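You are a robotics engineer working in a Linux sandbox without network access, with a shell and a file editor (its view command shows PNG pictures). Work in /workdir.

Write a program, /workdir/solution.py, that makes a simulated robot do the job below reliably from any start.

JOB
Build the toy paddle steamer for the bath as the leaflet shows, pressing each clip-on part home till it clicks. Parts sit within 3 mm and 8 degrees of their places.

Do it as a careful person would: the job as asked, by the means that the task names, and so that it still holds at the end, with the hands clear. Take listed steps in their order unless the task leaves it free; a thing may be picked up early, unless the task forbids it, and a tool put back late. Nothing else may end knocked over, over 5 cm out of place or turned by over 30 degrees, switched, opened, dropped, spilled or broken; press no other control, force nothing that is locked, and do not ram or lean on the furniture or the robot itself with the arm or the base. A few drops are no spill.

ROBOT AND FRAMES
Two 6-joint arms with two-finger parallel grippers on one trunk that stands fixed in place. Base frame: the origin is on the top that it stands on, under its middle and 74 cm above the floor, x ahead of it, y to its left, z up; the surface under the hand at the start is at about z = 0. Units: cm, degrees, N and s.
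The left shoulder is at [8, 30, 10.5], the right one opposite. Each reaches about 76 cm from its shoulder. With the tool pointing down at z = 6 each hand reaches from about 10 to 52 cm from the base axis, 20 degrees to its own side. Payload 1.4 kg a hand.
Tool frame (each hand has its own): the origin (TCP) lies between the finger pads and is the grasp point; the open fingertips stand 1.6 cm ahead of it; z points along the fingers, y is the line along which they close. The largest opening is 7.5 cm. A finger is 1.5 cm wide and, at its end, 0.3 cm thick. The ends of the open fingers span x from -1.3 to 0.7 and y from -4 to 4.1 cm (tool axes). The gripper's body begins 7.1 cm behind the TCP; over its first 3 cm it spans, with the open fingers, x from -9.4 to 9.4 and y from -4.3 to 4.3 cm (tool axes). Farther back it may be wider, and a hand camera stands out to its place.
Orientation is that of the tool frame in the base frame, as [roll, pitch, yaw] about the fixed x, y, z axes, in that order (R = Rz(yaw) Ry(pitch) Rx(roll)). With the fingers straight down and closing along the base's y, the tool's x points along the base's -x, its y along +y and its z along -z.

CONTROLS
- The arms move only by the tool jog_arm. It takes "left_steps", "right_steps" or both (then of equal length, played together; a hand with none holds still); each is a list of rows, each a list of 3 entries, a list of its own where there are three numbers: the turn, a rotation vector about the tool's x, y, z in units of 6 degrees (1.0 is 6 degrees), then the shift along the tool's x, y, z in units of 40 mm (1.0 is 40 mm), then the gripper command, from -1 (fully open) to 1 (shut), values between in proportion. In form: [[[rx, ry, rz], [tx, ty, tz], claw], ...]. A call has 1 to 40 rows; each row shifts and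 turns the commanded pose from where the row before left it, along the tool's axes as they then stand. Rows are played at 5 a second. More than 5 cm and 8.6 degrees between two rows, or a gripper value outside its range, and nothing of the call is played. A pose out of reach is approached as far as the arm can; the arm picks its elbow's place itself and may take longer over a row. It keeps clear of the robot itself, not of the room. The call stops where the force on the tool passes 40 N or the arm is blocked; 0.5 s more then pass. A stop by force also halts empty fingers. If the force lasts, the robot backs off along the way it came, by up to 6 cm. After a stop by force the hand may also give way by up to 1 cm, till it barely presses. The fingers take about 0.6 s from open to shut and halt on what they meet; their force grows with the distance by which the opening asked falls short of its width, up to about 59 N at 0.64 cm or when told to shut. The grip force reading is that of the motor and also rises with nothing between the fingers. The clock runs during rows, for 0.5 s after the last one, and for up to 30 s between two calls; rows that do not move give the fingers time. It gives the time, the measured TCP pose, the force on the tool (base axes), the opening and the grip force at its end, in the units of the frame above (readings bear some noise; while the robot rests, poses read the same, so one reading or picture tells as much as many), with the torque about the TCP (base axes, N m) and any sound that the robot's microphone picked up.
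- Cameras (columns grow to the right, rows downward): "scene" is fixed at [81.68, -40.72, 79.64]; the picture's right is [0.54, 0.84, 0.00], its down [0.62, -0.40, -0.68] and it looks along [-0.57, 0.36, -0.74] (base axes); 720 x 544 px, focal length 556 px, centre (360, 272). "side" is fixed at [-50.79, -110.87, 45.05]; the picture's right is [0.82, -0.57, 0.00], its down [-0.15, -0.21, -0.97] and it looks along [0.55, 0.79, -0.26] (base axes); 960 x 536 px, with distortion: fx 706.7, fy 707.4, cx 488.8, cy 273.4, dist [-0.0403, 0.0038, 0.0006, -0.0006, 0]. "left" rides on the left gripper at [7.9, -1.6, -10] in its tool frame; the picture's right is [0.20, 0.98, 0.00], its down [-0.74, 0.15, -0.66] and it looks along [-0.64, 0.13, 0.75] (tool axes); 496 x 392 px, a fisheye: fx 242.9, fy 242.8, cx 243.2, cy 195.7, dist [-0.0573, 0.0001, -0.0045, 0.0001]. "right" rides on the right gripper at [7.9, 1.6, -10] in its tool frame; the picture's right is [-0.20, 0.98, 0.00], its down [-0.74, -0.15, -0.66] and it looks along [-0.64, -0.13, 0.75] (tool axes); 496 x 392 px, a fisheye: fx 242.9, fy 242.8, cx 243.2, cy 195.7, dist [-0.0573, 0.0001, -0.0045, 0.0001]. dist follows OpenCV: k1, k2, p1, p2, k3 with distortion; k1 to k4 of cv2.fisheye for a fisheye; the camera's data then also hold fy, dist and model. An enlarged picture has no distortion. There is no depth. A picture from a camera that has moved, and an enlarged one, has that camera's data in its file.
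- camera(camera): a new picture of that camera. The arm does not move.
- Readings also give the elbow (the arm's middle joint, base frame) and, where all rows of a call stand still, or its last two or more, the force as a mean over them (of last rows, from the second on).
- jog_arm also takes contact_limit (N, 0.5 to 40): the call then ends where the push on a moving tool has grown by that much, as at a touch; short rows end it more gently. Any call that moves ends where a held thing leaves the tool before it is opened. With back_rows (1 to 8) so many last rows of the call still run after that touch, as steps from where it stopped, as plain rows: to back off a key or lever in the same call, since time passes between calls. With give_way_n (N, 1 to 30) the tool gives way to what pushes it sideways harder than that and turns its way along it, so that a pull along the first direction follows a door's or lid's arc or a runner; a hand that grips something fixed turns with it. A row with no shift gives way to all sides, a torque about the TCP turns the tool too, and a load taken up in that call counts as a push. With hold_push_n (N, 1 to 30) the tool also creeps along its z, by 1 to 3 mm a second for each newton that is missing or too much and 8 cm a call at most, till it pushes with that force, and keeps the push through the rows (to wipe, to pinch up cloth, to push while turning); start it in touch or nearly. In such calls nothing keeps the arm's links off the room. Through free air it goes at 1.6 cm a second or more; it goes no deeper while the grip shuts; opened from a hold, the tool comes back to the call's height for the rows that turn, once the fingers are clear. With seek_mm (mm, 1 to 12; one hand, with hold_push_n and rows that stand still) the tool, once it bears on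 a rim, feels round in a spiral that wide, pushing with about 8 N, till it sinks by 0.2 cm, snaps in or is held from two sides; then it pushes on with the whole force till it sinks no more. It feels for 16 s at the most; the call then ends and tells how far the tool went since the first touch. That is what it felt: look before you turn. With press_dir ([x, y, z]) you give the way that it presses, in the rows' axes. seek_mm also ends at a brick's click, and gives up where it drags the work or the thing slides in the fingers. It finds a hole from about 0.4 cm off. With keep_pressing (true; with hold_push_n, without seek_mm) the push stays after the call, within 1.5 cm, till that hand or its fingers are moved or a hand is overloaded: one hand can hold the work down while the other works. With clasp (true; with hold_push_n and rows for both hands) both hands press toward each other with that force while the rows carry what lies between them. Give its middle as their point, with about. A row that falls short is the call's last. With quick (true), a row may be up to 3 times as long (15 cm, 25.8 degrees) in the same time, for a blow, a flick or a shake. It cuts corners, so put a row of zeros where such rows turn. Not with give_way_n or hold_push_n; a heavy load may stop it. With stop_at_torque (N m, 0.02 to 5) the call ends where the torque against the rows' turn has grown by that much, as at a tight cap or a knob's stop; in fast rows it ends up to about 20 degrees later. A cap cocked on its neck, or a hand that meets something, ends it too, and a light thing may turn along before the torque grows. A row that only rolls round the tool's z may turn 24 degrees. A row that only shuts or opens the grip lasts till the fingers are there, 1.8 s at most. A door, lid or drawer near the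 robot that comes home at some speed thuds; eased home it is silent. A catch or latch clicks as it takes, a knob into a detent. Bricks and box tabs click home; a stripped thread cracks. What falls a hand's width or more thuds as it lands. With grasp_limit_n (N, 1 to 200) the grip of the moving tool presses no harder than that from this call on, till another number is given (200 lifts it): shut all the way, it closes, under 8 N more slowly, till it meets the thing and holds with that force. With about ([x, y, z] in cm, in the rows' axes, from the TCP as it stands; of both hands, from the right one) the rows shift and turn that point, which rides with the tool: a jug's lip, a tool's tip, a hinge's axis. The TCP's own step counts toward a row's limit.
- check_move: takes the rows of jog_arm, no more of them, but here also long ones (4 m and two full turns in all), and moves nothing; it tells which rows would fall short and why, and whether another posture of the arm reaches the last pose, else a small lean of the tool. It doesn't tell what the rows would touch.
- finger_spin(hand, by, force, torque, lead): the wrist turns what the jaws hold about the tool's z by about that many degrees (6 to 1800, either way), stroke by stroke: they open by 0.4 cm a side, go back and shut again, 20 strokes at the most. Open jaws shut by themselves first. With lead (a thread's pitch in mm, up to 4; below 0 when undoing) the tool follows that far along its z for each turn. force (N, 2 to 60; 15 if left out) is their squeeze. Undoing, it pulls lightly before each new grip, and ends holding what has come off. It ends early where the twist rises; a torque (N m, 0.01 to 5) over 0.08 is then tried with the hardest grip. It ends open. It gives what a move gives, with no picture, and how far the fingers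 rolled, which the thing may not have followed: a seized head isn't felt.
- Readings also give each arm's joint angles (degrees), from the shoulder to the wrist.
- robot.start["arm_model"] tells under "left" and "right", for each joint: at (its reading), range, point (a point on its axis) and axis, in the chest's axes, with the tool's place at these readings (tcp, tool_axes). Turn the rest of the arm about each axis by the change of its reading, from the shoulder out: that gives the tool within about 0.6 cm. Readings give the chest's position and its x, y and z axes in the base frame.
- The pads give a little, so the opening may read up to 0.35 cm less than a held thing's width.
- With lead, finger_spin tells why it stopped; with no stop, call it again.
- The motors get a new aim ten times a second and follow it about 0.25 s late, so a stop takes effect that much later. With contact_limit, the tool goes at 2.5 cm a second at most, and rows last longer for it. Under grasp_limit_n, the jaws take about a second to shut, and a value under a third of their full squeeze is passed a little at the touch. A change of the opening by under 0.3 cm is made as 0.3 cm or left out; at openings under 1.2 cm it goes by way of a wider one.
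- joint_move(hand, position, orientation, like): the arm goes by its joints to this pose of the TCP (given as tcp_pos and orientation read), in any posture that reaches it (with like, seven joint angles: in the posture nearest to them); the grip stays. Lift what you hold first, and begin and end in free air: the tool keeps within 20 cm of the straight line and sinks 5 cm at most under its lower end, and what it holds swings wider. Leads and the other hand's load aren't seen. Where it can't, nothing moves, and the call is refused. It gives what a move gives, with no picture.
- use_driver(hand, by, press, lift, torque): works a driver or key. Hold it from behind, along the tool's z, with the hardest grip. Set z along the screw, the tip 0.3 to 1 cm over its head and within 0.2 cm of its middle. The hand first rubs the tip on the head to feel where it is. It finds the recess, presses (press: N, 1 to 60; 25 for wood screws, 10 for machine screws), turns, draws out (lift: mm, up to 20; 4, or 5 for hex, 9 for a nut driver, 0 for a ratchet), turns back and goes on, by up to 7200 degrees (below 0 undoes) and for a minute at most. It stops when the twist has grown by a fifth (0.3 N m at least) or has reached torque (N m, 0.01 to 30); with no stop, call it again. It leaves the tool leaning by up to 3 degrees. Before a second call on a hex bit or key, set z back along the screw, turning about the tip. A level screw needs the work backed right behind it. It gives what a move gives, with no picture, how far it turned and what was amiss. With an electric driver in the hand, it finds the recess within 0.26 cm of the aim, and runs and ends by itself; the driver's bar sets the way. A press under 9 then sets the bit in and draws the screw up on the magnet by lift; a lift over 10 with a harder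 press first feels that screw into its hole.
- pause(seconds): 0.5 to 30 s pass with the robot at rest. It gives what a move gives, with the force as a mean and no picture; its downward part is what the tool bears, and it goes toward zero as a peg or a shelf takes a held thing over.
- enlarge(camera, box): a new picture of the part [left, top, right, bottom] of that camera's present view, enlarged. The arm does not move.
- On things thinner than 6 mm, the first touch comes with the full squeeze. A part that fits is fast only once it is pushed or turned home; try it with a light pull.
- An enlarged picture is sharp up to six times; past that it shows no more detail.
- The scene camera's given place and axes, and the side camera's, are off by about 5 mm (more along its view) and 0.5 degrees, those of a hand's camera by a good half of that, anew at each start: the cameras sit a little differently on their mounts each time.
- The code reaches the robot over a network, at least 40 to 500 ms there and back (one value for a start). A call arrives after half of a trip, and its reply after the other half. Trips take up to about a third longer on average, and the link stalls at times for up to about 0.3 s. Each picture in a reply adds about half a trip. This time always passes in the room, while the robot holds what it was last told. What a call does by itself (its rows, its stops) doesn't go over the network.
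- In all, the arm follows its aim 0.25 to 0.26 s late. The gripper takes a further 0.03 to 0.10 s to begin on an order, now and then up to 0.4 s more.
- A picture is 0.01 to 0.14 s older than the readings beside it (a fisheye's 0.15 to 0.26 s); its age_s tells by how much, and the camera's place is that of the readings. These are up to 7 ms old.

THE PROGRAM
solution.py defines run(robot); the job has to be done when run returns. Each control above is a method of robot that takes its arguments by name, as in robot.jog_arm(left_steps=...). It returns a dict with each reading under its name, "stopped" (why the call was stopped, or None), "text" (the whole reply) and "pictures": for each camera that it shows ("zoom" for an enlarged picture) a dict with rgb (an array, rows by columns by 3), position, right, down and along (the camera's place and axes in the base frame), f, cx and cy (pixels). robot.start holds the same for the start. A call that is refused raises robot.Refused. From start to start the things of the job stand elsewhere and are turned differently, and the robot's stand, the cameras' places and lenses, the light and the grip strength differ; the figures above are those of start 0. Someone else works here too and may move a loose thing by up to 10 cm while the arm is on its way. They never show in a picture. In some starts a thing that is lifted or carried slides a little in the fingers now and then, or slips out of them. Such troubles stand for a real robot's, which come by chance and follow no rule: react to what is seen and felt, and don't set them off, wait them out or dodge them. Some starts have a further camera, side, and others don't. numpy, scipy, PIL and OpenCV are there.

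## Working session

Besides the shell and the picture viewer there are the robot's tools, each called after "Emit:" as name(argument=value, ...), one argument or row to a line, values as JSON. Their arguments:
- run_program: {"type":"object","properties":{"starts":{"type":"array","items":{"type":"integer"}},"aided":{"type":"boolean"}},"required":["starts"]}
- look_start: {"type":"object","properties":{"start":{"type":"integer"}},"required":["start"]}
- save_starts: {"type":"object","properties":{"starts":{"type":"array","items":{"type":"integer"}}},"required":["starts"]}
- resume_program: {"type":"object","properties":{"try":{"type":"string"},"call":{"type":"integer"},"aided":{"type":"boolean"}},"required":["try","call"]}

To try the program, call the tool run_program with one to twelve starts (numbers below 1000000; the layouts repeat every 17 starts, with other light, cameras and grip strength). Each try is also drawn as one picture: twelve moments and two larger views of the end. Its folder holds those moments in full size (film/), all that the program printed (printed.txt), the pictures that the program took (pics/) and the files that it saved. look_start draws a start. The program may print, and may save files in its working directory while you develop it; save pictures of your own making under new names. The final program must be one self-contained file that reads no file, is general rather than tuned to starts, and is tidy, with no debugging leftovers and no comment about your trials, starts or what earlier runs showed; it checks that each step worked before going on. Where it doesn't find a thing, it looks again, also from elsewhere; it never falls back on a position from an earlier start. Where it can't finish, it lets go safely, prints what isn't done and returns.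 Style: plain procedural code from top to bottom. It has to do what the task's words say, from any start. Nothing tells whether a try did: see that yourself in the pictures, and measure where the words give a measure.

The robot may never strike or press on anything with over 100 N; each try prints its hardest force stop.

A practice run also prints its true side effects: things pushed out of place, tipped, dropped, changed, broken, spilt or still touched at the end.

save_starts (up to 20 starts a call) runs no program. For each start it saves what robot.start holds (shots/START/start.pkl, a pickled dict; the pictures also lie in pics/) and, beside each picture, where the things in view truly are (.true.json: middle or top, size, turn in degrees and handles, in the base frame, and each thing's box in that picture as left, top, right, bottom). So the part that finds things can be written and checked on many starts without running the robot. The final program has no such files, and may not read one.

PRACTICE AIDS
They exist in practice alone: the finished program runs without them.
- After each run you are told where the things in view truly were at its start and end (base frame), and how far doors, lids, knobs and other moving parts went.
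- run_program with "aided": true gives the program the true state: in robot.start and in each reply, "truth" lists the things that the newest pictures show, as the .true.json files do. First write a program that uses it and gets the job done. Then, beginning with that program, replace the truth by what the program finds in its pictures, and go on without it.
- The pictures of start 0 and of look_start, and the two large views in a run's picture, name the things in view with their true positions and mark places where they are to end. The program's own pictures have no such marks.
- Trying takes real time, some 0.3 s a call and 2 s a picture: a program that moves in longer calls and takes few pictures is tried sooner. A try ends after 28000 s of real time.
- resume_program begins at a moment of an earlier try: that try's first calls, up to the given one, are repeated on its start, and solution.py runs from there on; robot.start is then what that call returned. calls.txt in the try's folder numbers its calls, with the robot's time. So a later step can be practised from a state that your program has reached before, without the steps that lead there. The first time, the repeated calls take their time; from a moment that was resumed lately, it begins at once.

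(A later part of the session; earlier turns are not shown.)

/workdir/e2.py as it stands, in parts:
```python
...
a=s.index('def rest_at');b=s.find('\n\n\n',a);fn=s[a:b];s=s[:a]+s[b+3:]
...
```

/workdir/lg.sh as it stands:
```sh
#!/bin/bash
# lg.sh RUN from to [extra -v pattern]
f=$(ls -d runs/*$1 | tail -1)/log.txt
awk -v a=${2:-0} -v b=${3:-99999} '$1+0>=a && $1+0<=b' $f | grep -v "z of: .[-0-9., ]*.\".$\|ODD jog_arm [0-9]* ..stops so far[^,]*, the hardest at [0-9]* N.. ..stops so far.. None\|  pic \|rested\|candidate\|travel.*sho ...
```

```bash
cd /workdir && ls runs/035_start377/d | grep -i cabin | head -20; python - <<'E'
import cv2,glob,numpy as np
fs=sorted(glob.glob('runs/035_start377/d/*cabin*'))[:6]
ims=[cv2.resize(cv2.imread(f),(500,500)) for f in fs]
while len(ims)<6: ims.append(ims[0]*0)
cv2.imwrite('v/a.jpg',np.vstack([np.hstack(ims[:3]),np.hstack(ims[3:])]))
print(fs)
E
grep -h "identify.*cabin" runs/03[45]*/log.txt | cut -c1-150 | head -60
```

```text
013_cabin_0.62.jpg
186_refit_cabin.jpg
187_refit_cabin.jpg
188_refit_cabin.jpg
190_refit_cabin.jpg
193_refit_cabin.jpg
195_refit_cabin.jpg
198_refit_cabin.jpg
203_refit_cabin.jpg
210_refit_cabin.jpg
212_refit_cabin.jpg
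213_refit_cabin.jpg
214_refit_cabin.jpg
216_refit_cabin.jpg
224_refit_cabin.jpg
226_refit_cabin.jpg
234_refit_cabin.jpg
236_refit_cabin.jpg
238_refit_cabin.jpg
246_refit_cabin.jpg
['runs/035_start377/d/013_cabin_0.62.jpg', 'runs/035_start377/d/186_refit_cabin.jpg', 'runs/035_start377/d/187_refit_cabin.jpg', 'runs/035_start377/d/188_refit_cabin.jpg', 'runs/035_start377/d/190_refit_cabin.jpg', 'runs/035_start377/d/193_refit_cabin.jpg']
  26.1 #22 c5 identify [51.97 31.36  1.5 ] [('cabin', '0.28')]
  26.1 #23 c6 identify [ 44.26 -30.29   1.5 ] [('cabin', '0.73')]
  55.7 #39 c12 identify [52.73 -6.97  1.5 ] [('cabin', '0.33')]
  55.7 #41 c13 identify [32.43 14.98  1.5 ] [('cabin', '0.28')]
  68.0 #50 c14 identify [37.55 18.29  1.5 ] [('cabin', '0.24')]
 109.8 #71 c17 identify [ 50.96 -35.02   1.5 ] [('cabin', '0.71')]
  43.8 #35 c11 identify [53.07 18.63  1.5 ] [('cabin', '0.28')]
  43.8 #36 c11 identify [53.92 -8.16  1.5 ] [('cabin', '0.29')]
  43.8 #37 c12 identify [53.46 18.86  1.5 ] [('cabin', '0.29')]
  50.5 #44 c13 identify [52.58 16.8   1.5 ] [('cabin', '0.25')]
  96.2 #69 c16 identify [ 50.97 -31.79   1.5 ] [('cabin', '0.70')]
  33.2 #23 c6 identify [46.84 20.9   1.5 ] [('cabin', '0.35')]
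  33.2 #24 c7 identify [52.61 25.54  1.5 ] [('cabin', '0.27')]
  33.2 #25 c7 identify [53.71 39.75  1.5 ] [('cabin', '0.29')]
  62.5 #47 c15 identify [55.02 24.36  1.5 ] [('cabin', '0.28')]
  62.5 #49 c15 identify [ 52.48 -13.06   1.5 ] [('cabin', '0.42')]
  72.4 #54 c16 identify [53.83 23.35  1.5 ] [('cabin', '0.33')]
  76.7 #59 c17 identify [19.81 -2.49  1.5 ] [('cabin', '0.31')]
  86.1 #65 c18 identify [17.96 33.1   1.5 ] [('cabin', '0.38')]
  86.1 #66 c18 identify [17.96 32.5   1.5 ] [('cabin', '0.34')]
  86.1 #67 c18 identify [17.75 34.9   1.5 ] [('cabin', '0.25')]
 126.6 #88 c21 identify [ 49.76 -23.48   1.5 ] [('cabin', '0.71')]
  26.9 #23 c6 identify [55.19 22.89  1.5 ] [('cabin', '0.32')]
  42.7 #42 c13 identify [ 51.76 -10.38   1.5 ] [('cabin', '0.31')]
  42.7 #43 c13 identify [54.44 23.93  1.5 ] [('cabin', '0.39')]
  46.0 #46 c14 identify [56.28 24.63  1.5 ] [('cabin', '0.32')]
  82.8 #71 c17 identify [ 47.61 -31.38   1.5 ] [('cabin', '0.70')]
  27.2 #22 c5 identify [42.75 15.14  1.5 ] [('cabin', '0.25')]
  43.1 #42 c12 identify [42.96 13.94  1.5 ] [('cabin', '0.32')]
  43.1 #43 c13 identify [ 53.06 -17.36   1.5 ] [('cabin', '0.35')]
  43.1 #44 c13 identify [42.96 13.54  1.5 ] [('cabin', '0.31')]
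  50.0 #55 c15 identify [43.17 12.94  1.5 ] [('cabin', '0.26')]
  50.0 #56 c15 identify [44.79 10.56  1.5 ] [('cabin', '0.31')]
  95.6 #96 c23 identify [ 49.27 -40.4    1.5 ] [('cabin', '0.76')]
  26.5 #24 c7 identify [47.38 12.19  1.5 ] [('cabin', '0.26')]
  26.5 #25 c7 identify [54.56 16.08  1.5 ] [('cabin', '0.26')]
  41.8 #46 c15 identify [53.28 -8.69  1.5 ] [('cabin', '0.26')]
  41.8 #47 c15 identify [ 52.43 -19.06   1.5 ] [('cabin', '0.41')]
  49.1 #59 c19 identify [54.57 16.48  1.5 ] [('cabin', '0.32')]
  49.1 #60 c19 identify [46.1  10.44  1.5 ] [('cabin', '0.41')]
  49.1 #61 c19 identify [46.13 11.04  1.5 ] [('cabin', '0.31')]
  65.0 #82 c25 identify [54.  17.1  1.5] [('cabin', '0.26')]
  96.2 #104 c28 identify [ 40.55 -43.77   1.5 ] [('cabin', '0.77')]
  20.6 #19 c5 identify [40.15  8.35  1.5 ] [('cabin', '0.26')]
  20.6 #20 c5 identify [51.44  4.07  1.5 ] [('cabin', '0.25')]
  43.4 #42 c13 identify [51.65  4.26  1.5 ] [('cabin', '0.28')]
  88.9 #70 c17 identify [ 47.7  -40.65   1.5 ] [('cabin', '0.38')]
  88.9 #71 c17 identify [ 48.11 -40.26   1.5 ] [('cabin', '0.43')]
  88.9 #72 c17 identify [ 47.69 -41.25   1.5 ] [('cabin', '0.43')]
  95.0 #77 c19 identify [ 46.34 -39.22   1.5 ] [('cabin', '0.69')]
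  27.6 #22 c5 identify [61.89 16.89  1.5 ] [('cabin', '0.38')]
  27.6 #23 c5 identify [52.44 33.3   1.5 ] [('cabin', '0.31')]
  27.6 #24 c5 identify [ 44.65 -30.95   1.5 ] [('cabin', '0.70')]
  38.7 #37 c12 identify [53.98 21.13  1.5 ] [('cabin', '0.27')]
  43.6 #45 c13 identify [53.68 -1.29  1.5 ] [('cabin', '0.34')]
  82.9 #79 c18 identify [ 48.89 -27.45   1.5 ] [('cabin', '0.41')]
  82.9 #80 c18 identify [ 49.29 -27.44   1.5 ] [('cabin', '0.42')]
  82.9 #81 c19 identify [ 49.09 -27.44   1.5 ] [('cabin', '0.45')]
  88.8 #91 c21 identify [ 47.82 -25.08   1.5 ] [('cabin', '0.33')]
  88.8 #92 c21 identify [52.7  17.29  1.5 ] [('cabin', '0.33')]
```

View /workdir/v/a.jpg

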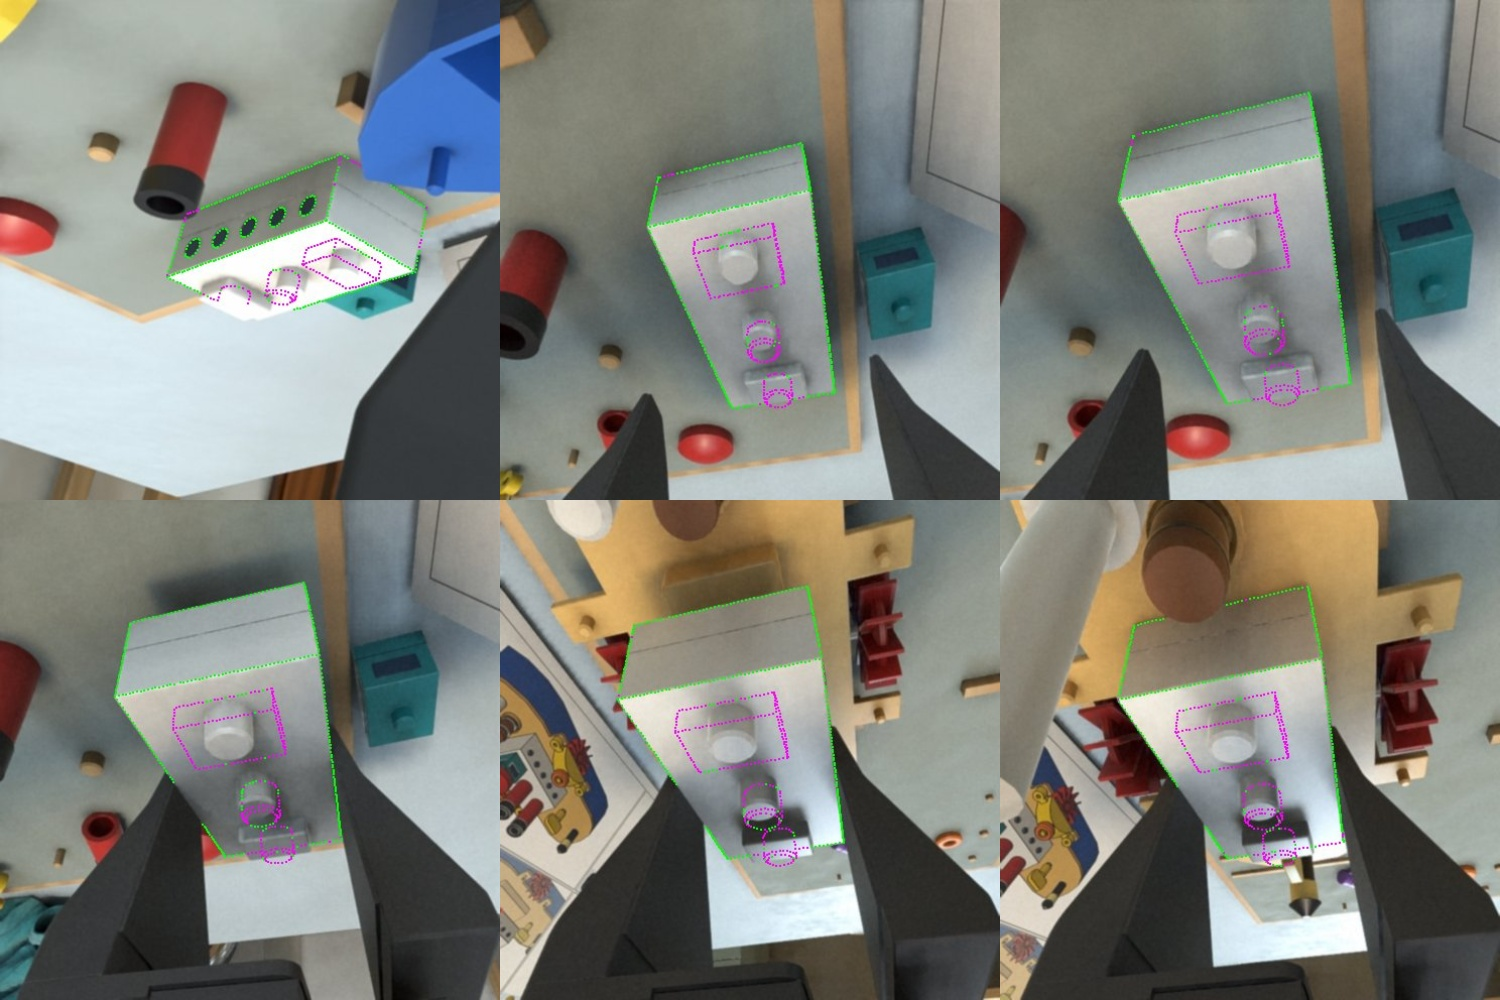

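```bash
cd /workdir && cat p/63_close.py p/65_hold.py
```

```text
# ---------------------------------------------------------------- seeing parts from close by

def black_end_found(view, result, prior, others):
    """A funnel's outline is nearly the same either way round: this is the fit whose colours match."""
    shape = SHAPES["funnel"]
    T = result["T"] @ pose(rx(180), 2 * shape["middle"])
    if colour_match(view, shape, T, others)[0] < colour_match(view, shape, result["T"], others)[0] + 0.1:
        return result
    note("FUNNEL FLIPPED")  #DEV
    return fit(view, [(shape, HERE)], T, prior, 0.15, others, count=500)


def refit(view, kind, T, prior, reach, others, turn=180):
    """The fit of a part that is expected at T, or nothing; if need be, further afield and turned by up to turn."""
    shape, point = SHAPES[kind], middle_of(kind, T)
    start = shift(*slide(view, [(shape, T)], others, reach)) @ T
    results = [fit(view, [(shape, HERE)], S, prior, r, others, mean=T) for S, r in ((T, 0.5 * reach), (start, 0.2))]
    result = max(results, key=lambda r: r["support"])
    if result["support"] < 0.6:
        looks = (T @ twins(kind))[:, :3, :3].reshape(-1, 9)
        found = search(view, kind, point, 1 + 1.5 * reach,
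                       lambda R: (R.reshape(-1, 9) @ looks.T).max(1) > 0.99 + 2 * np.cos(np.radians(turn)), others, 0.7)
        if found["score"] > GOOD and alike(kind, found["T"], T, 9, turn + 1):
            hidden = max(shown(view, kind, result["T"], others) - shown(view, kind, found["T"], others), 0)
            lead = 0.05 if alike(kind, found["T"], T, 9, 35) or result["support"] < 0.45 else 0.12 + 0.6 * hidden
            result = found if found["support"] > result["support"] + lead else result
    if result["points"] > 30:
        result = fit(view, [(shape, HERE)], result["T"], prior * 0.5, 0.06, others, count=500, rounds=2)
        result["T"] = nearest_twin(kind, result["T"], T)
    if kind == "funnel":
        result = black_end_found(view, result, prior, others)
    note("refit", kind, "support %.2f n %d" % (result["support"], result["points"]),  #DEV
         np.degrees(difference(result["T"], T, shape["middle"])[:3]), difference(result["T"], T, shape["middle"])[3:])  #DEV
    show("refit_" + kind, view, [(shape, result["T"])], others)  #DEV
    return result if result["support"] > 0.45 and result["points"] > 30 else None


def lose(part, T):
    """Forgets the pose of a part that isn't where it was thought to be, at T."""
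    note("LOST", part["kind"])  #DEV
    part.update(T=None, seated=False, fast=False, last=middle_of(part["kind"], T), failed=0)


def look_at(world, arm, part, reach):
    """Renews the pose of a loose part from where the hand is, or forgets it. Tells whether it was seen."""
    kind, others = part["kind"], jaws(arm) + bodies(world, part)
    view = hand_view(arm, middle_of(kind, part["T"]), SHAPES[kind]["radius"] + 2 * reach + 0.5)
    keep("at_" + kind, view, others, kind=kind, expected=part["T"], tool=tool(arm), reach=reach, boat=world["boat"])  #DEV
    free = refit(view, kind, part["T"], spread(5, (reach, reach, 0.3)), reach, others)
    if free:
        resting = rested(world, view, kind, free, others) or free
        deeper = middle_of(kind, free["T"]) - middle_of(kind, resting["T"])
        trust = 1 if resting["support"] > free["support"] + 0.02 else 0.7 * np.exp(-(norm(deeper) / 0.7) ** 4)
        part["T"] = lifted(world, view, kind, shift(*deeper * (1 - trust)) @ resting["T"])
    elif shown(view, kind, part["T"], others) > 0.4:
        lose(part, part["T"])
    return bool(free)


def look_round(world, arm, point, without):
    """Takes the hand's bearings, and renews the poses of the loose parts next to the point that are in plain view."""
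    view = hand_view(arm, point, 40)
    locate(world, arm, view, landmarks_of(world), point)
    for part in loose_parts(world):
        near = norm(apply(part["T"], skin(part["kind"])[:200]) - point).min() < SHAPES[without["kind"]]["radius"] + 3
        others = jaws(arm) + bodies(world, part)
        if part is not without and near and shown(view, part["kind"], part["T"], others) > 0.75:
            look_at(world, arm, part, 0.8)


def look_in_hand(world, arm):
    """Renews the pose of the held part in the hand. Tells whether it was seen there.

    Unless the part has slid, its distance from the camera is a blend of what is seen and of how it was taken.
    """
    part, T = arm["held"], tool(arm)
    kind, axes = part["kind"], np.kron(np.eye(2), T[:3, :3])
    expected = T @ part["grip"]
    view = hand_view(arm, middle_of(kind, expected), SHAPES[kind]["radius"] + 1.5)
    others = jaws(arm)[:3] + bodies(world)
    keep("hand_" + kind, view, others, kind=kind, expected=expected, tool=T, gap=arm["gap"], bite=part["bite"], hand=arm["hand"])  #DEV
    prior = axes @ spread((0.2, 3, 0.2), (0.1, 0.04, 0.1)) @ axes.T
    result = arm["gap"] > 0.2 and refit(view, kind, expected, prior, 0.4, others, 35 if kind == "ballast" else 100)
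    if result:
        off = apply(T, part["taken"]) - middle_of(kind, result["T"])
        sight = unit(middle_of(kind, expected) - view["T"][:3, 3])
        trust = np.exp(-(norm(np.cross(off, sight)) / 0.25) ** 4 - (off @ sight / 0.5) ** 4)
        back = sight * (off @ sight) * trust * (0.65 if kind in ("ballast", "motor") else 0.4)
        part["grip"] = inv(T) @ shift(*back) @ result["T"]
    return bool(result)


def settled(world, arm, view, part):
    """The pose that a seated part has within its play."""
    kind = part["kind"]
    prior = spread((1.5, 1.5, 0.1) if kind == "mast" else (0.3, 0.3, 1), (0.07, 0.07, 0.03))
    result = fit(view, [(SHAPES[kind], HERE)], part["T"], prior, 0.15, jaws(arm) + bodies(world, part), np.zeros(3),
                 count=600, rounds=2)
    note("   settled", kind, "%.2f n %d" % (result["support"], result["points"]), np.degrees(difference(result["T"], part["T"], np.zeros(3))[:3]), difference(result["T"], part["T"], np.zeros(3))[3:])  #DEV
    return result["T"] if result["support"] > 0.45 else part["T"]


def look_at_boat(world, arm, base, point, radius, loaded=False):
    """Gives the move by which a seated part, the base, is seen off its nominal pose; nothing if the boat isn't seen.

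    The hand takes its bearings from the picture, unless it is loaded and bends; then the bend is part of the move.
    """
    view, move = hand_view(arm, point, radius), HERE
    marks = landmarks_of(world) if radius > 12 else boat_marks(world)
    if loaded or not locate(world, arm, view, marks, point):
        for reach in (0.5, 0.1):
            result = fit(view, marks, move, spread(1, 0.4), reach, hiding(world, arm, marks), point, HERE, 600, 2)
            move = result["T"] if result["support"] > 0.3 else move
        note("   boat support %.2f" % result["support"], np.degrees(difference(move, HERE, point)[:3]), difference(move, HERE, point)[3:])  #DEV
        show("loaded", view, [(s, move @ T) for s, T in marks], hiding(world, arm, marks))  #DEV
        if move is HERE:
            return None
        view["T"] = inv(move) @ view["T"]
    return move @ settled(world, arm, view, base) @ inv(base["T"])


def right_side_up(world, part):
    """The ballast is nearly a cube: a look square onto its upper face tells which way its short side lies."""
    shape, top = SHAPES["ballast"], part["T"][:3, np.abs(part["T"][2, :3]).argmax()]
    arm = view_from_above(world, middle_of("ballast", part["T"]), 2, facing=top * np.sign(top[2]))
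    if look_at(world, arm, part, 0.8):
        view, others = hand_view(arm, middle_of("ballast", part["T"]), 3), jaws(arm) + bodies(world, part)
        turned = [part["T"] @ pose(R, shape["middle"] - R @ shape["middle"]) for R in (rx(0), rx(90), ry(90))]
        results = [fit(view, [(shape, HERE)], T, spread((0.7, 0.7, 5), 0.5), 0.3, others, count=500, rounds=4)
                   for T in turned]
        note("   ballast sides", [(round(float(r["support"]), 2), round(float(r["T"][2, 2]), 2)) for r in results], unit(view["T"][:3, 3] - part["T"][:3, 3]))  #DEV
        part["T"] = turned[np.argmax([result["support"] for result in results])]
        look_at(world, arm, part, 0.3)


# ---------------------------------------------------------------- taking a part and setting it down

# The joints' stiffness in N cm for each radian, and turns that take up the play of those that a descent leaves alone.
STIFFNESS = np.array([28000, 28000, 25000, 930, 930, 930])
PLAY = np.array([0.7, 0, 0, 0, -1.3, 1.3])


def come_down(arm, goal, opening=None):
    """Brings the tool down onto a pose with the play of each joint taken up the same way every time.

    Tells whether it got there; it then also knows better how far the joints lag behind their command.
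    """
    q = posture(arm, goal)
    high = raised(arm, q, RUN_UP)
    if leeway(arm, q) < -1.5 or not (close_by(tool(arm), goal, 2.5, 12) or travel(arm["world"], arm, high)):
        return False
    way = np.array([high + PLAY, high + PLAY, high, *np.linspace(high, q, 5)[1:]]) + arm["lag"]
    if not jog(arm, way, opening, cm=1.5, degrees=4):
        return False
    if arm["force"][2] < 5 or not arm["lag"].any():
        arm["lag"] += np.clip(arm["aim"] - arm["q"] - arm["lag"], -3, 3) * (0.6 if arm["lag"].any() else 1)
    return True


def hover(world, arm, goal, least, opening=None):
    """Takes the hand over a pose, this high or till it is well clear of everything. Tells whether it got there."""
    extra = np.arange(0, 5, 0.5)
    q = np.array([raised(arm, posture(arm, goal), least + height) for height in extra])
    gaps = clearance_at(arm, room(world, arm["held"]), q, arm["gap"] if opening is None else opening)
    best, arm["lag"] = q[np.argmax(np.minimum(gaps, 1.2) - 0.12 * extra)], np.zeros(6)
    note("   hover", extra[np.argmax(np.minimum(gaps, 1.2) - 0.12 * extra)], gaps)  #DEV
    make_way(world, arm)
    return travel(world, arm, raised(arm, best, RUN_UP), opening) and come_down(arm, tool(arm, best))


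def bear(arm, goal, point=None, push=None, cm=0.3):
    """Commands the tool to a pose nearby, and beyond it so far that it pushes on a point with this force.

    Tells whether it got there. If the pose is too far off, the tool lets up instead.
    """
    q = posture(arm, goal)
    if leeway(arm, q) < -1.5 or not close_by(tool(arm), goal, 2.5, 12):
        note("BEAR REFUSED", leeway(arm, q), difference(tool(arm), goal, np.zeros(3)))  #DEV
        jog(arm, [arm["q"] + arm["lag"]], cm=cm, rest=0)
        return False
    give = 0 if push is None else np.degrees(jacobian(arm, point, q).T @ push / STIFFNESS)
    return jog(arm, [q + arm["lag"] + give], cm=cm, degrees=5 * cm, rest=0)


def feel_down(arm, goal, lowest, step=0.3):
    """Lowers the tool toward a pose, to this height above it at most. Tells whether it came to bear on something."""
    free, height = [min(arm["force"][2], 3), 1], tool(arm)[2, 3] - goal[2, 3]
    while height > lowest + 0.02:
        height = max(height - step, lowest)
        arrived = bear(arm, shift(0, 0, height) @ goal)
        off = tool(arm)[:3, 3] - goal[:3, 3]
        note("      down %.2f" % height, off, arm["force"])  #DEV
        if not arrived or arm["force"][2] > np.mean(free) + 3 or off[2] > height + 0.45:
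            return True
        free.append(arm["force"][2])
    return False


def rise_by(arm, height):
    """Lifts the tool straight up."""
    steps = int(np.ceil(height / 1.5))
    return jog(arm, [raised(arm, arm["aim"], height * (k + 1) / steps) for k in range(steps)], cm=1.5, rest=0)


def clear_height(kind, T, hand):
    """How far the hand has to rise from its pose till the fingertips are above the part."""
    return np.clip(apply(T, SHAPES[kind]["V"])[:, 2].max() - apply(hand, HAND[:8, :3])[:, 2].min(), 0.6, 5) + 0.4


def roomy(field, hand, width, least):
    """An opening with room round a part of this width: generous, unless the fingers would then touch something."""
    openings = np.minimum(width + np.linspace(2.2, least, 5), WIDEST)
    gaps = hand_clearance(field, np.array([hand] * 5), openings)
    return openings[np.argmax(np.minimum(gaps, 0.5) + 0.25 * (openings - width))]


def distrust(move):
    """Makes the grasps like this move's dearer."""
    part, G = move["part"], grasps(move["part"]["kind"])[0]
    like = np.exp(((G[:, :3, :3] * G[move["number"], :3, :3]).sum((1, 2)) - 3) / 0.1)
    part["failed"] = part["failed"] + np.outer([2 if arm is move["arm"] else 1 for arm in move["arms"]], like)


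def reach_for(world, move):
    """Brings the open fingers round a part, guided by the camera. Gives the part's pose, or nothing if that fails."""
    part, arm, width = move["part"], move["arm"], move["width"]
    kind, planned, goal = part["kind"], part["T"], move["start"] @ move["grasp"]
    over = clear_height(kind, planned, goal)
    make_way(world, arm)
    if not allowed(arm, goal) or not hover(world, arm, goal, over + 1.5, min(width + 2.5, WIDEST)):
        return distrust(move)
    look_round(world, arm, middle_of(kind, planned), part)
    field = room(world, part)
    for k in range(5):
        seen = look_at(world, arm, part, 0.3 if k else 0.8)
        if part["T"] is None or not alike(kind, part["T"], planned, 1.0, 10):
            return None
        goal = nearest_twin(kind, part["T"], move["start"]) @ move["grasp"]
        opening = roomy(field, goal, width, ROOM_TO_TAKE)
        gap = hand_clearance(field, goal[None], np.array([opening]))[0]
        above = tool(arm, raised(arm, posture(arm, goal), over))
        off = norm(difference(tool(arm), above, np.zeros(3))[3:5])
        note("   off", difference(tool(arm), above, np.zeros(3))[3:], "gap %.2f" % gap, "spare %.1f" % (opening - width), seen)  #DEV
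        if k and off < 0.1 + 0.08 * (opening - width) + 0.15 * max(k - 2, 0) and gap > -0.2:
            break
        if k == 4 or gap < -0.2 or leeway(arm, posture(arm, goal)) < -0.5 or not come_down(arm, above, opening):
            return distrust(move)
    if over > 1.2:
        heights = np.linspace(over, 0.8, 4)[1:]
        jog(arm, [raised(arm, posture(arm, goal), height) + arm["lag"] for height in heights], cm=0.6, rest=0)
    if feel_down(arm, goal, 0, 0.45) and tool(arm)[2, 3] > goal[2, 3] + 0.55:
        note("BLOCKED on the way down")  #DEV
        rise_by(arm, over + 1)
        look_at(world, arm, part, 0.8)
        return distrust(move)
    if tool(arm)[2, 3] > goal[2, 3] + 0.1 and arm["force"][2] < 4:
        bear(arm, shift(0, 0, goal[2, 3] - tool(arm)[2, 3]) @ goal)
    note("at grasp", difference(tool(arm), goal, np.zeros(3))[3:], arm["force"])  #DEV
    return goal @ inv(move["grasp"])


def take(world, move):
    """Picks a part up as planned. Tells whether it is in the hand; if not, its pose is renewed or forgotten."""
    part, arm, width, bite = move["part"], move["arm"], move["width"], move["grasp"]
    T = reach_for(world, move)
    if T is None:
        return False
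    grip = inv(tool(arm)) @ T
    jog(arm, [], width - 0.25, rest=2)
    jog(arm, [], 0, rest=2)
    note("closed", "gap %.2f width %.2f" % (arm["gap"], width), arm["reply"][arm["hand"] + "_gripper_force"], arm["force"])  #DEV
    point, line = apply(grip, bite[:3, 3]), grip[:3, :3] @ bite[:3, 1]
    grip = nudge(grip, np.r_[rotvec(turn_between(line, [0, np.sign(line[1]), 0])), 0, -point[1], 0], point)
    part.update(T=None, grip=grip, taken=middle_of(part["kind"], grip), width=width)
    part["bite"] = bite  #DEV
    arm.update(held=part, move=move)
    if abs(arm["gap"] - width) < 0.5:
        rise_by(arm, 2.5)
        if still_held(world, arm):
            note("grip off plan", np.degrees(difference(part["grip"], inv(bite), SHAPES[part["kind"]]["middle"])[:3]), difference(part["grip"], inv(bite), SHAPES[part["kind"]]["middle"])[3:])  #DEV
            return True
    else:
        let_go(world, arm)
        look_at(world, arm, part, 0.8)
    distrust(move)
    return False


def dropped(arm):
    """Tells whether the fingers have closed on nothing; the part that they held is then forgotten."""
    part = arm["held"]
    if part and arm["gap"] < 0.4 * part["width"] - 0.05:
        note("DROPPED", part["kind"])  #DEV
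        arm["held"] = None
        lose(part, tool(arm) @ part.pop("grip"))
    return arm["held"] is None


def still_held(world, arm):
    """Tells whether the part is in the hand, and renews its pose there."""
    if arm["held"] and look_in_hand(world, arm):
        arm["held"]["width"] = min(arm["held"]["width"], arm["gap"] + 0.35)
    return not dropped(arm)


def let_go(world, arm):
    """Opens the fingers and lifts them off the part."""
    part, field = arm["held"], room(world)
    part["T"], arm["held"] = tool(arm) @ part.pop("grip"), None
    jog(arm, [], roomy(field, tool(arm), max(part["width"], arm["gap"]), ROOM_TO_LEAVE), rest=3)
    rise_by(arm, clear_height(part["kind"], part["T"], tool(arm)) + 0.8)


def holding(arm, end, height=0):
    """The tool's pose at which the held part is this high above the pose end."""
    return shift(0, 0, height) @ end @ inv(arm["held"]["grip"])


def held_off(arm, end):
    """The turn and the shift by which the held part lies off the pose end."""
    return difference(tool(arm) @ arm["held"]["grip"], end, np.zeros(3))


def suited(world, move, end):
    """The twin of the pose end that suits the grip as it really is, and whether the hand has room there."""
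    arm, step, kind = move["arm"], move["step"], move["part"]["kind"]
    ends = end @ twins(kind)
    if kind in ROUND or kind == "shaft":
        spins = [pose(rot(np.radians(a) * np.eye(3)[1 if kind == "shaft" else 2])) for a in range(-14, 15, 2)]
        ends = (ends[:, None] @ np.array(spins)).reshape(-1, 4, 4)
    tools, field = ends @ inv(arm["held"]["grip"]), room(world)
    turn = np.sqrt(np.maximum(3 - (tools[:, :3, :3] * (end @ move["grasp"])[:3, :3]).sum((1, 2)), 0))
    gap = np.minimum(hand_clearance(field, tools, np.full(len(ends), move["width"] + ROOM_TO_LEAVE)), 0.3)
    above = shift(0, 0, step["entry"] + HOVER if step else 1) @ tools
    free = np.minimum(leeway(arm, posture(arm, tools)), leeway(arm, posture(arm, above)))
    k = np.argmin(turn - 3 * gap - 0.15 * np.minimum(free, 3) + 9 * ((gap < -0.15) | (free < -0.5)))
    note("   suited turn %.2f gap %.2f free %.1f" % (turn[k], gap[k], free[k]))  #DEV
    return ends[k], gap[k] > -0.15 and free[k] > -0.5


def set_down(world, move, end, anyhow=False):
    """Sets the held part down on the table or board, at the pose end. Tells whether the hand is empty."""
    arm, part = move["arm"], move["part"]
    if not hover(world, arm, holding(arm, end), 2.2):
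        return dropped(arm)
    look_round(world, arm, end[:3, 3], part)
    if not still_held(world, arm):
        return True
    end, fits = suited(world, dict(move, step=None), end)
    if anyhow and not fits:
        end = move["start"] @ move["grasp"] @ part["grip"]
    elif not fits:
        return False
    if not come_down(arm, holding(arm, end, 1.0)):
        return dropped(arm)
    if feel_down(arm, holding(arm, end), -1.2, 0.25):
        bear(arm, shift(0, 0, -0.1) @ tool(arm))
    if not dropped(arm):
        let_go(world, arm)
        if look_at(world, arm, part, 0.5) and alike(part["kind"], part["T"], end, 0.4, 6):
            part["T"] = end
    return True


def put_back(world, move):
    """Sets the held part down on a free spot in a pose that the hand can give it, or else where it was taken."""
    arm, part, field = move["arm"], move["part"], room(world)
    kind = part["kind"]
    distrust(move)
    if dropped(arm):
        return
    ends = np.array([move["start"]] + [pose(rz(a), spot) @ rest @ twin for spot in free_spots(world, field, kind, None)
                                       for rest in rests(kind) for a in range(0, 360, 30) for twin in twins(kind)])
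    prices = hand_prices(arm, field, ends @ inv(part["grip"]), np.full(len(ends), move["width"] + ROOM_TO_LEAVE), 2)
    note("PUT BACK", kind, prices.min())  #DEV
    prices[0] += 9
    for k in np.argsort(prices)[:3]:
        if prices[k] < np.inf and set_down(world, dict(move, grasp=inv(part["grip"])), ends[k]):
            return
    if not set_down(world, move, move["start"] @ move["grasp"] @ part["grip"], True):
        let_go(world, arm)
```

```bash
cd /workdir && W=210 ./lg.sh 035_start396 650 760 'File\|\^\^\|~~' | head -130
```

```text
 654.0 #458 locate left reach 0.40 support 0.79 n 583 [-0.36 -0.29 -0.14] [0.18 -0.12 -0.07] chi 8.3
 654.0 #459 refit shaft support 0.78 n 368 [-11.14 -0.19 0.16] [0.11 0.01 0.07]
 654.0 #459 IS ON? shaft 0.79 free 0.78 colour 0.79 [-11.25 -0.17 0.16] [0.11 0.01 0.07] True False
 654.0 #459 RESULT shaft True fast False 0
 654.0 #459 saved w03.pkl call 459
 654.0 #459 STEP 3 deck rss ['206328', '188536']
 654.0 #459 plan deck take 1.42 (best 1.23) put 2.65 total 4.07 (seat best 2.64) h 0 g 39 3.93 end 0 1 [43.34 -0.24 4.86] 1.00
 654.0 #460 allowed? every row is in reach
 654.0 #460 hover 0.00 [1.6 1.6 1.6 1.6 1.6 1.6 1.6 1.6 1.6 1.6]
 665.6 #464 locate left reach 0.42 support 0.75 n 673 [-0.25 -0.19 0.06] [0.01 -0.02 -0.02] chi 2.3
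 665.6 #465 refit guard support 0.82 n 528 [-0.04 0.34 0. ] [0. -0.15 -0.3 ]
 665.6 #466 refit guard support 0.81 n 494 [0.52 0.56 -0.41] [-0.17 -0.16 -0.22]
 665.6 #467 refit basket support 0.84 n 246 [0.4 0.39 -0. ] [-0.06 -0.18 -0.11]
 665.6 #468 refit deck support 0.85 n 601 [0.12 0.43 -0.12] [-0.09 0. -0.17]
 665.6 #468 off [-0.03 0.18 1.61] gap 0.66 spare 2.2 True
 671.2 #470 refit deck support 0.84 n 585 [0.18 -0.16 0.04] [-0. 0. -0.04]
 671.2 #470 off [-0.02 -0.02 -0.01] gap 0.66 spare 2.2 True
 674.8 #472 down 0.36 [-0.02 0.06 0.33] [0.1 0.1 2.1]
 676.0 #473 down 0.00 [0. -0.01 -0.02] [0.7 0. 2.1]
 676.0 #473 at grasp [0. -0.01 -0.02] [0.7 0. 2.1]
 678.8 #475 closed gap 3.90 width 3.93 49.30 [2.1 -2.2 4.5]
 680.1 #477 refit deck support 0.82 n 575 [0.02 -0.02 -0.06] [-0.04 -0.05 -0.08]
 680.1 #477 grip off plan [0.02 -0.23 0.06] [-0.03 0.04 0.04]
 680.1 #477 suited turn 0.00 gap 0.30 free 8.3
 680.1 #477 hover 0.00 [1.23 1.6 1.6 1.6 1.6 1.6 1.6 1.6 1.6 1.6 ]
 688.1 #481 locate left reach 0.40 support 0.20 n 273 [0.11 0.14 -0.48] [0.01 -0.15 0.16] chi 9.8
 688.1 #481 boat support 0.20 [0. 0. 0.] [0. 0. 0.]
 688.1 #482 refit deck support 0.83 n 567 [0.01 -0.11 0.08] [0.01 -0.02 -0.01]
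 688.1 #482 suited turn 0.00 gap 0.30 free 8.1
 693.8 #485 locate left reach 0.40 support 0.21 n 251 [-0.15 0.13 0.08] [-0.06 0. 0.26] chi 6.4
 693.8 #485 boat support 0.20 [0. 0. 0.] [0. 0. 0.]
 693.8 #485 PUT BACK deck 0.20
 693.8 #485 hover 4.00 [-2.81 -2.31 -1.81 -1.31 -0.81 -0.31 0.19 0.69 1.19 1.6 ]
 700.4 #488 locate left reach 0.42 support 0.19 n 614 [-0.47 0.04 0.11] [-0.16 -0.44 0. ] chi 16.5
 700.4 #489 refit guard support 0.18 n 522 [2.51 -2.83 2.17] [0.29 0.78 -0.15]
 700.4 #489 LOST guard
 700.4 #490 refit guard support 0.82 n 495 [-0.23 0.21 -0.89] [-0.07 -0.17 -0.11]
 700.4 #491 refit basket support 0.84 n 232 [0.23 0.31 0. ] [-0.01 0.08 -0.17]
 700.4 #492 refit deck support 0.83 n 575 [-0.07 -1.12 0.15] [0. 0.01 -0.04]
 700.4 #492 suited turn 0.02 gap 0.30 free 18.4
 707.9 #494 down 0.72 [-0.06 0.06 0.58] [0.8 -0.7 0.4]
 708.9 #495 down 0.47 [-0.06 -0.04 0.43] [0.5 -0.4 0.2]
 709.9 #496 down 0.22 [-0.03 0.1 0.2 ] [0.3 -1.2 0.6]
 711.0 #497 down -0.03 [-0.04 0.14 -0.02] [0. 1.3 1.3]
 712.0 #498 down -0.28 [-0.02 0.06 -0.18] [0.5 -0.1 3.2]
 713.1 #499 down -0.53 [-0.01 0.04 -0.4 ] [0.5 0.4 5.1]
 717.0 #503 refit deck support 0.84 n 590 [-0.44 1.34 0.18] [0.12 -0.18 -0.09]
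 717.0 #503 STEP 19 look_over
 731.7 #506 locate right reach 0.44 support 0.26 n 609 [0.49 0.06 0.19] [0.14 0.36 0.34] chi 18.6
 731.7 #507 locate right reach 0.44 support 0.13 n 505 [0.19 0.32 -0.37] [-0.26 -0.09 -0.07] chi 11.9
 731.7 #508 refit motor support 0.25 n 553 [-1.76 -2.04 -2.19] [0.14 -0.23 -0.53]
 731.7 #508 IS ON? motor 0.18 free 0.00 colour 0.03 [0.2 -0.13 -0.55] [-0.02 0.01 -0.21] False False
 735.6 #510 locate right reach 0.44 support 0.27 n 618 [0.73 -0.21 0.04] [0.03 0.64 0.13] chi 32.6
 735.6 #511 locate right reach 0.44 support 0.17 n 486 [0.18 0.16 -0.47] [-0.26 0.2 -0.49] chi 34.2
 735.6 #512 refit motor support 0.22 n 643 [-3.64 -1.37 -3.09] [0.11 -0.3 -0.33]
 735.6 #512 IS ON? motor 0.17 free 0.00 colour 0.03 [0.48 -0.45 0.52] [0.01 -0. -0.13] False False
 735.6 #512 LOST motor
 740.6 #514 locate right reach 0.42 support 0.18 n 628 [-0.02 0.09 -0.38] [-0.22 0.37 0.06] chi 16.8
 740.6 #515 locate right reach 0.42 support 0.18 n 603 [-0.28 -0.63 -0.05] [-0.36 -0.11 -0.15] chi 26.3
 740.6 #516 refit ballast support 0.05 n 317 [0.61 1.52 0.05] [0.31 0.09 0.1 ]
 740.6 #516 IS ON? ballast 0.02 free 0.00 colour 1.00 [-0.54 1.21 -1.66] [0.01 0.01 0.01] False False
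 745.6 #518 locate right reach 0.44 support 0.28 n 691 [0.69 -0.05 -0.16] [-0.28 0.34 -0.13] chi 26.8
 745.6 #519 locate right reach 0.44 support 0.13 n 557 [0.5 0.22 -0.6 ] [-0.47 0.13 0.03] chi 34.6
 745.6 #520 refit shaft support 0.09 n 344 [2.76 0.59 -0.49] [-0.03 0.55 -0.12]
 745.6 #520 IS ON? shaft 0.11 free 0.00 colour 0.22 [-2.63 1.07 0.08] [-0. 0.01 -0.04] False False
 749.5 #522 locate right reach 0.44 support 0.26 n 700 [0.79 -0.27 -0.13] [-0.08 0.52 -0.02] chi 30.8
 749.5 #523 locate right reach 0.44 support 0.16 n 560 [-0.22 0.14 0.43] [-0.36 0.26 0. ] chi 15.5
 749.5 #524 refit shaft support 0.13 n 389 [4.13 2.9 -0.72] [0.17 0.24 0.05]
 749.5 #524 IS ON? shaft 0.11 free 0.00 colour 0.19 [6.38 1.21 0.2 ] [-0.01 0.03 0.21] False False
 749.5 #524 LOST shaft
 749.5 #524 RESULT deck False fast None 0
 749.5 #524 STEP 19 look_over
 754.4 #526 locate right reach 0.42 support 0.19 n 635 [0.11 0.12 -0.15] [-0.25 0.38 0.08] chi 14.5
 754.4 #527 locate right reach 0.42 support 0.24 n 635 [0.08 0.11 -0.68] [-0.55 -0.06 -0.47] chi 52.4
 754.4 #528 refit ballast support 0.05 n 317 [-0.68 3.04 1.72] [0.25 0.12 0.15]
 754.4 #528 IS ON? ballast 0.03 free 0.00 colour 1.00 [-0.3 0.26 -0.04] [-0.02 0. -0.01] False False
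 754.4 #528 saved w00b.pkl call 528
 754.4 #528 STEP 0 motor rss ['206376', '149088']
 754.4 #528 FIND motor [43.41 6.66 4.1 ]
```

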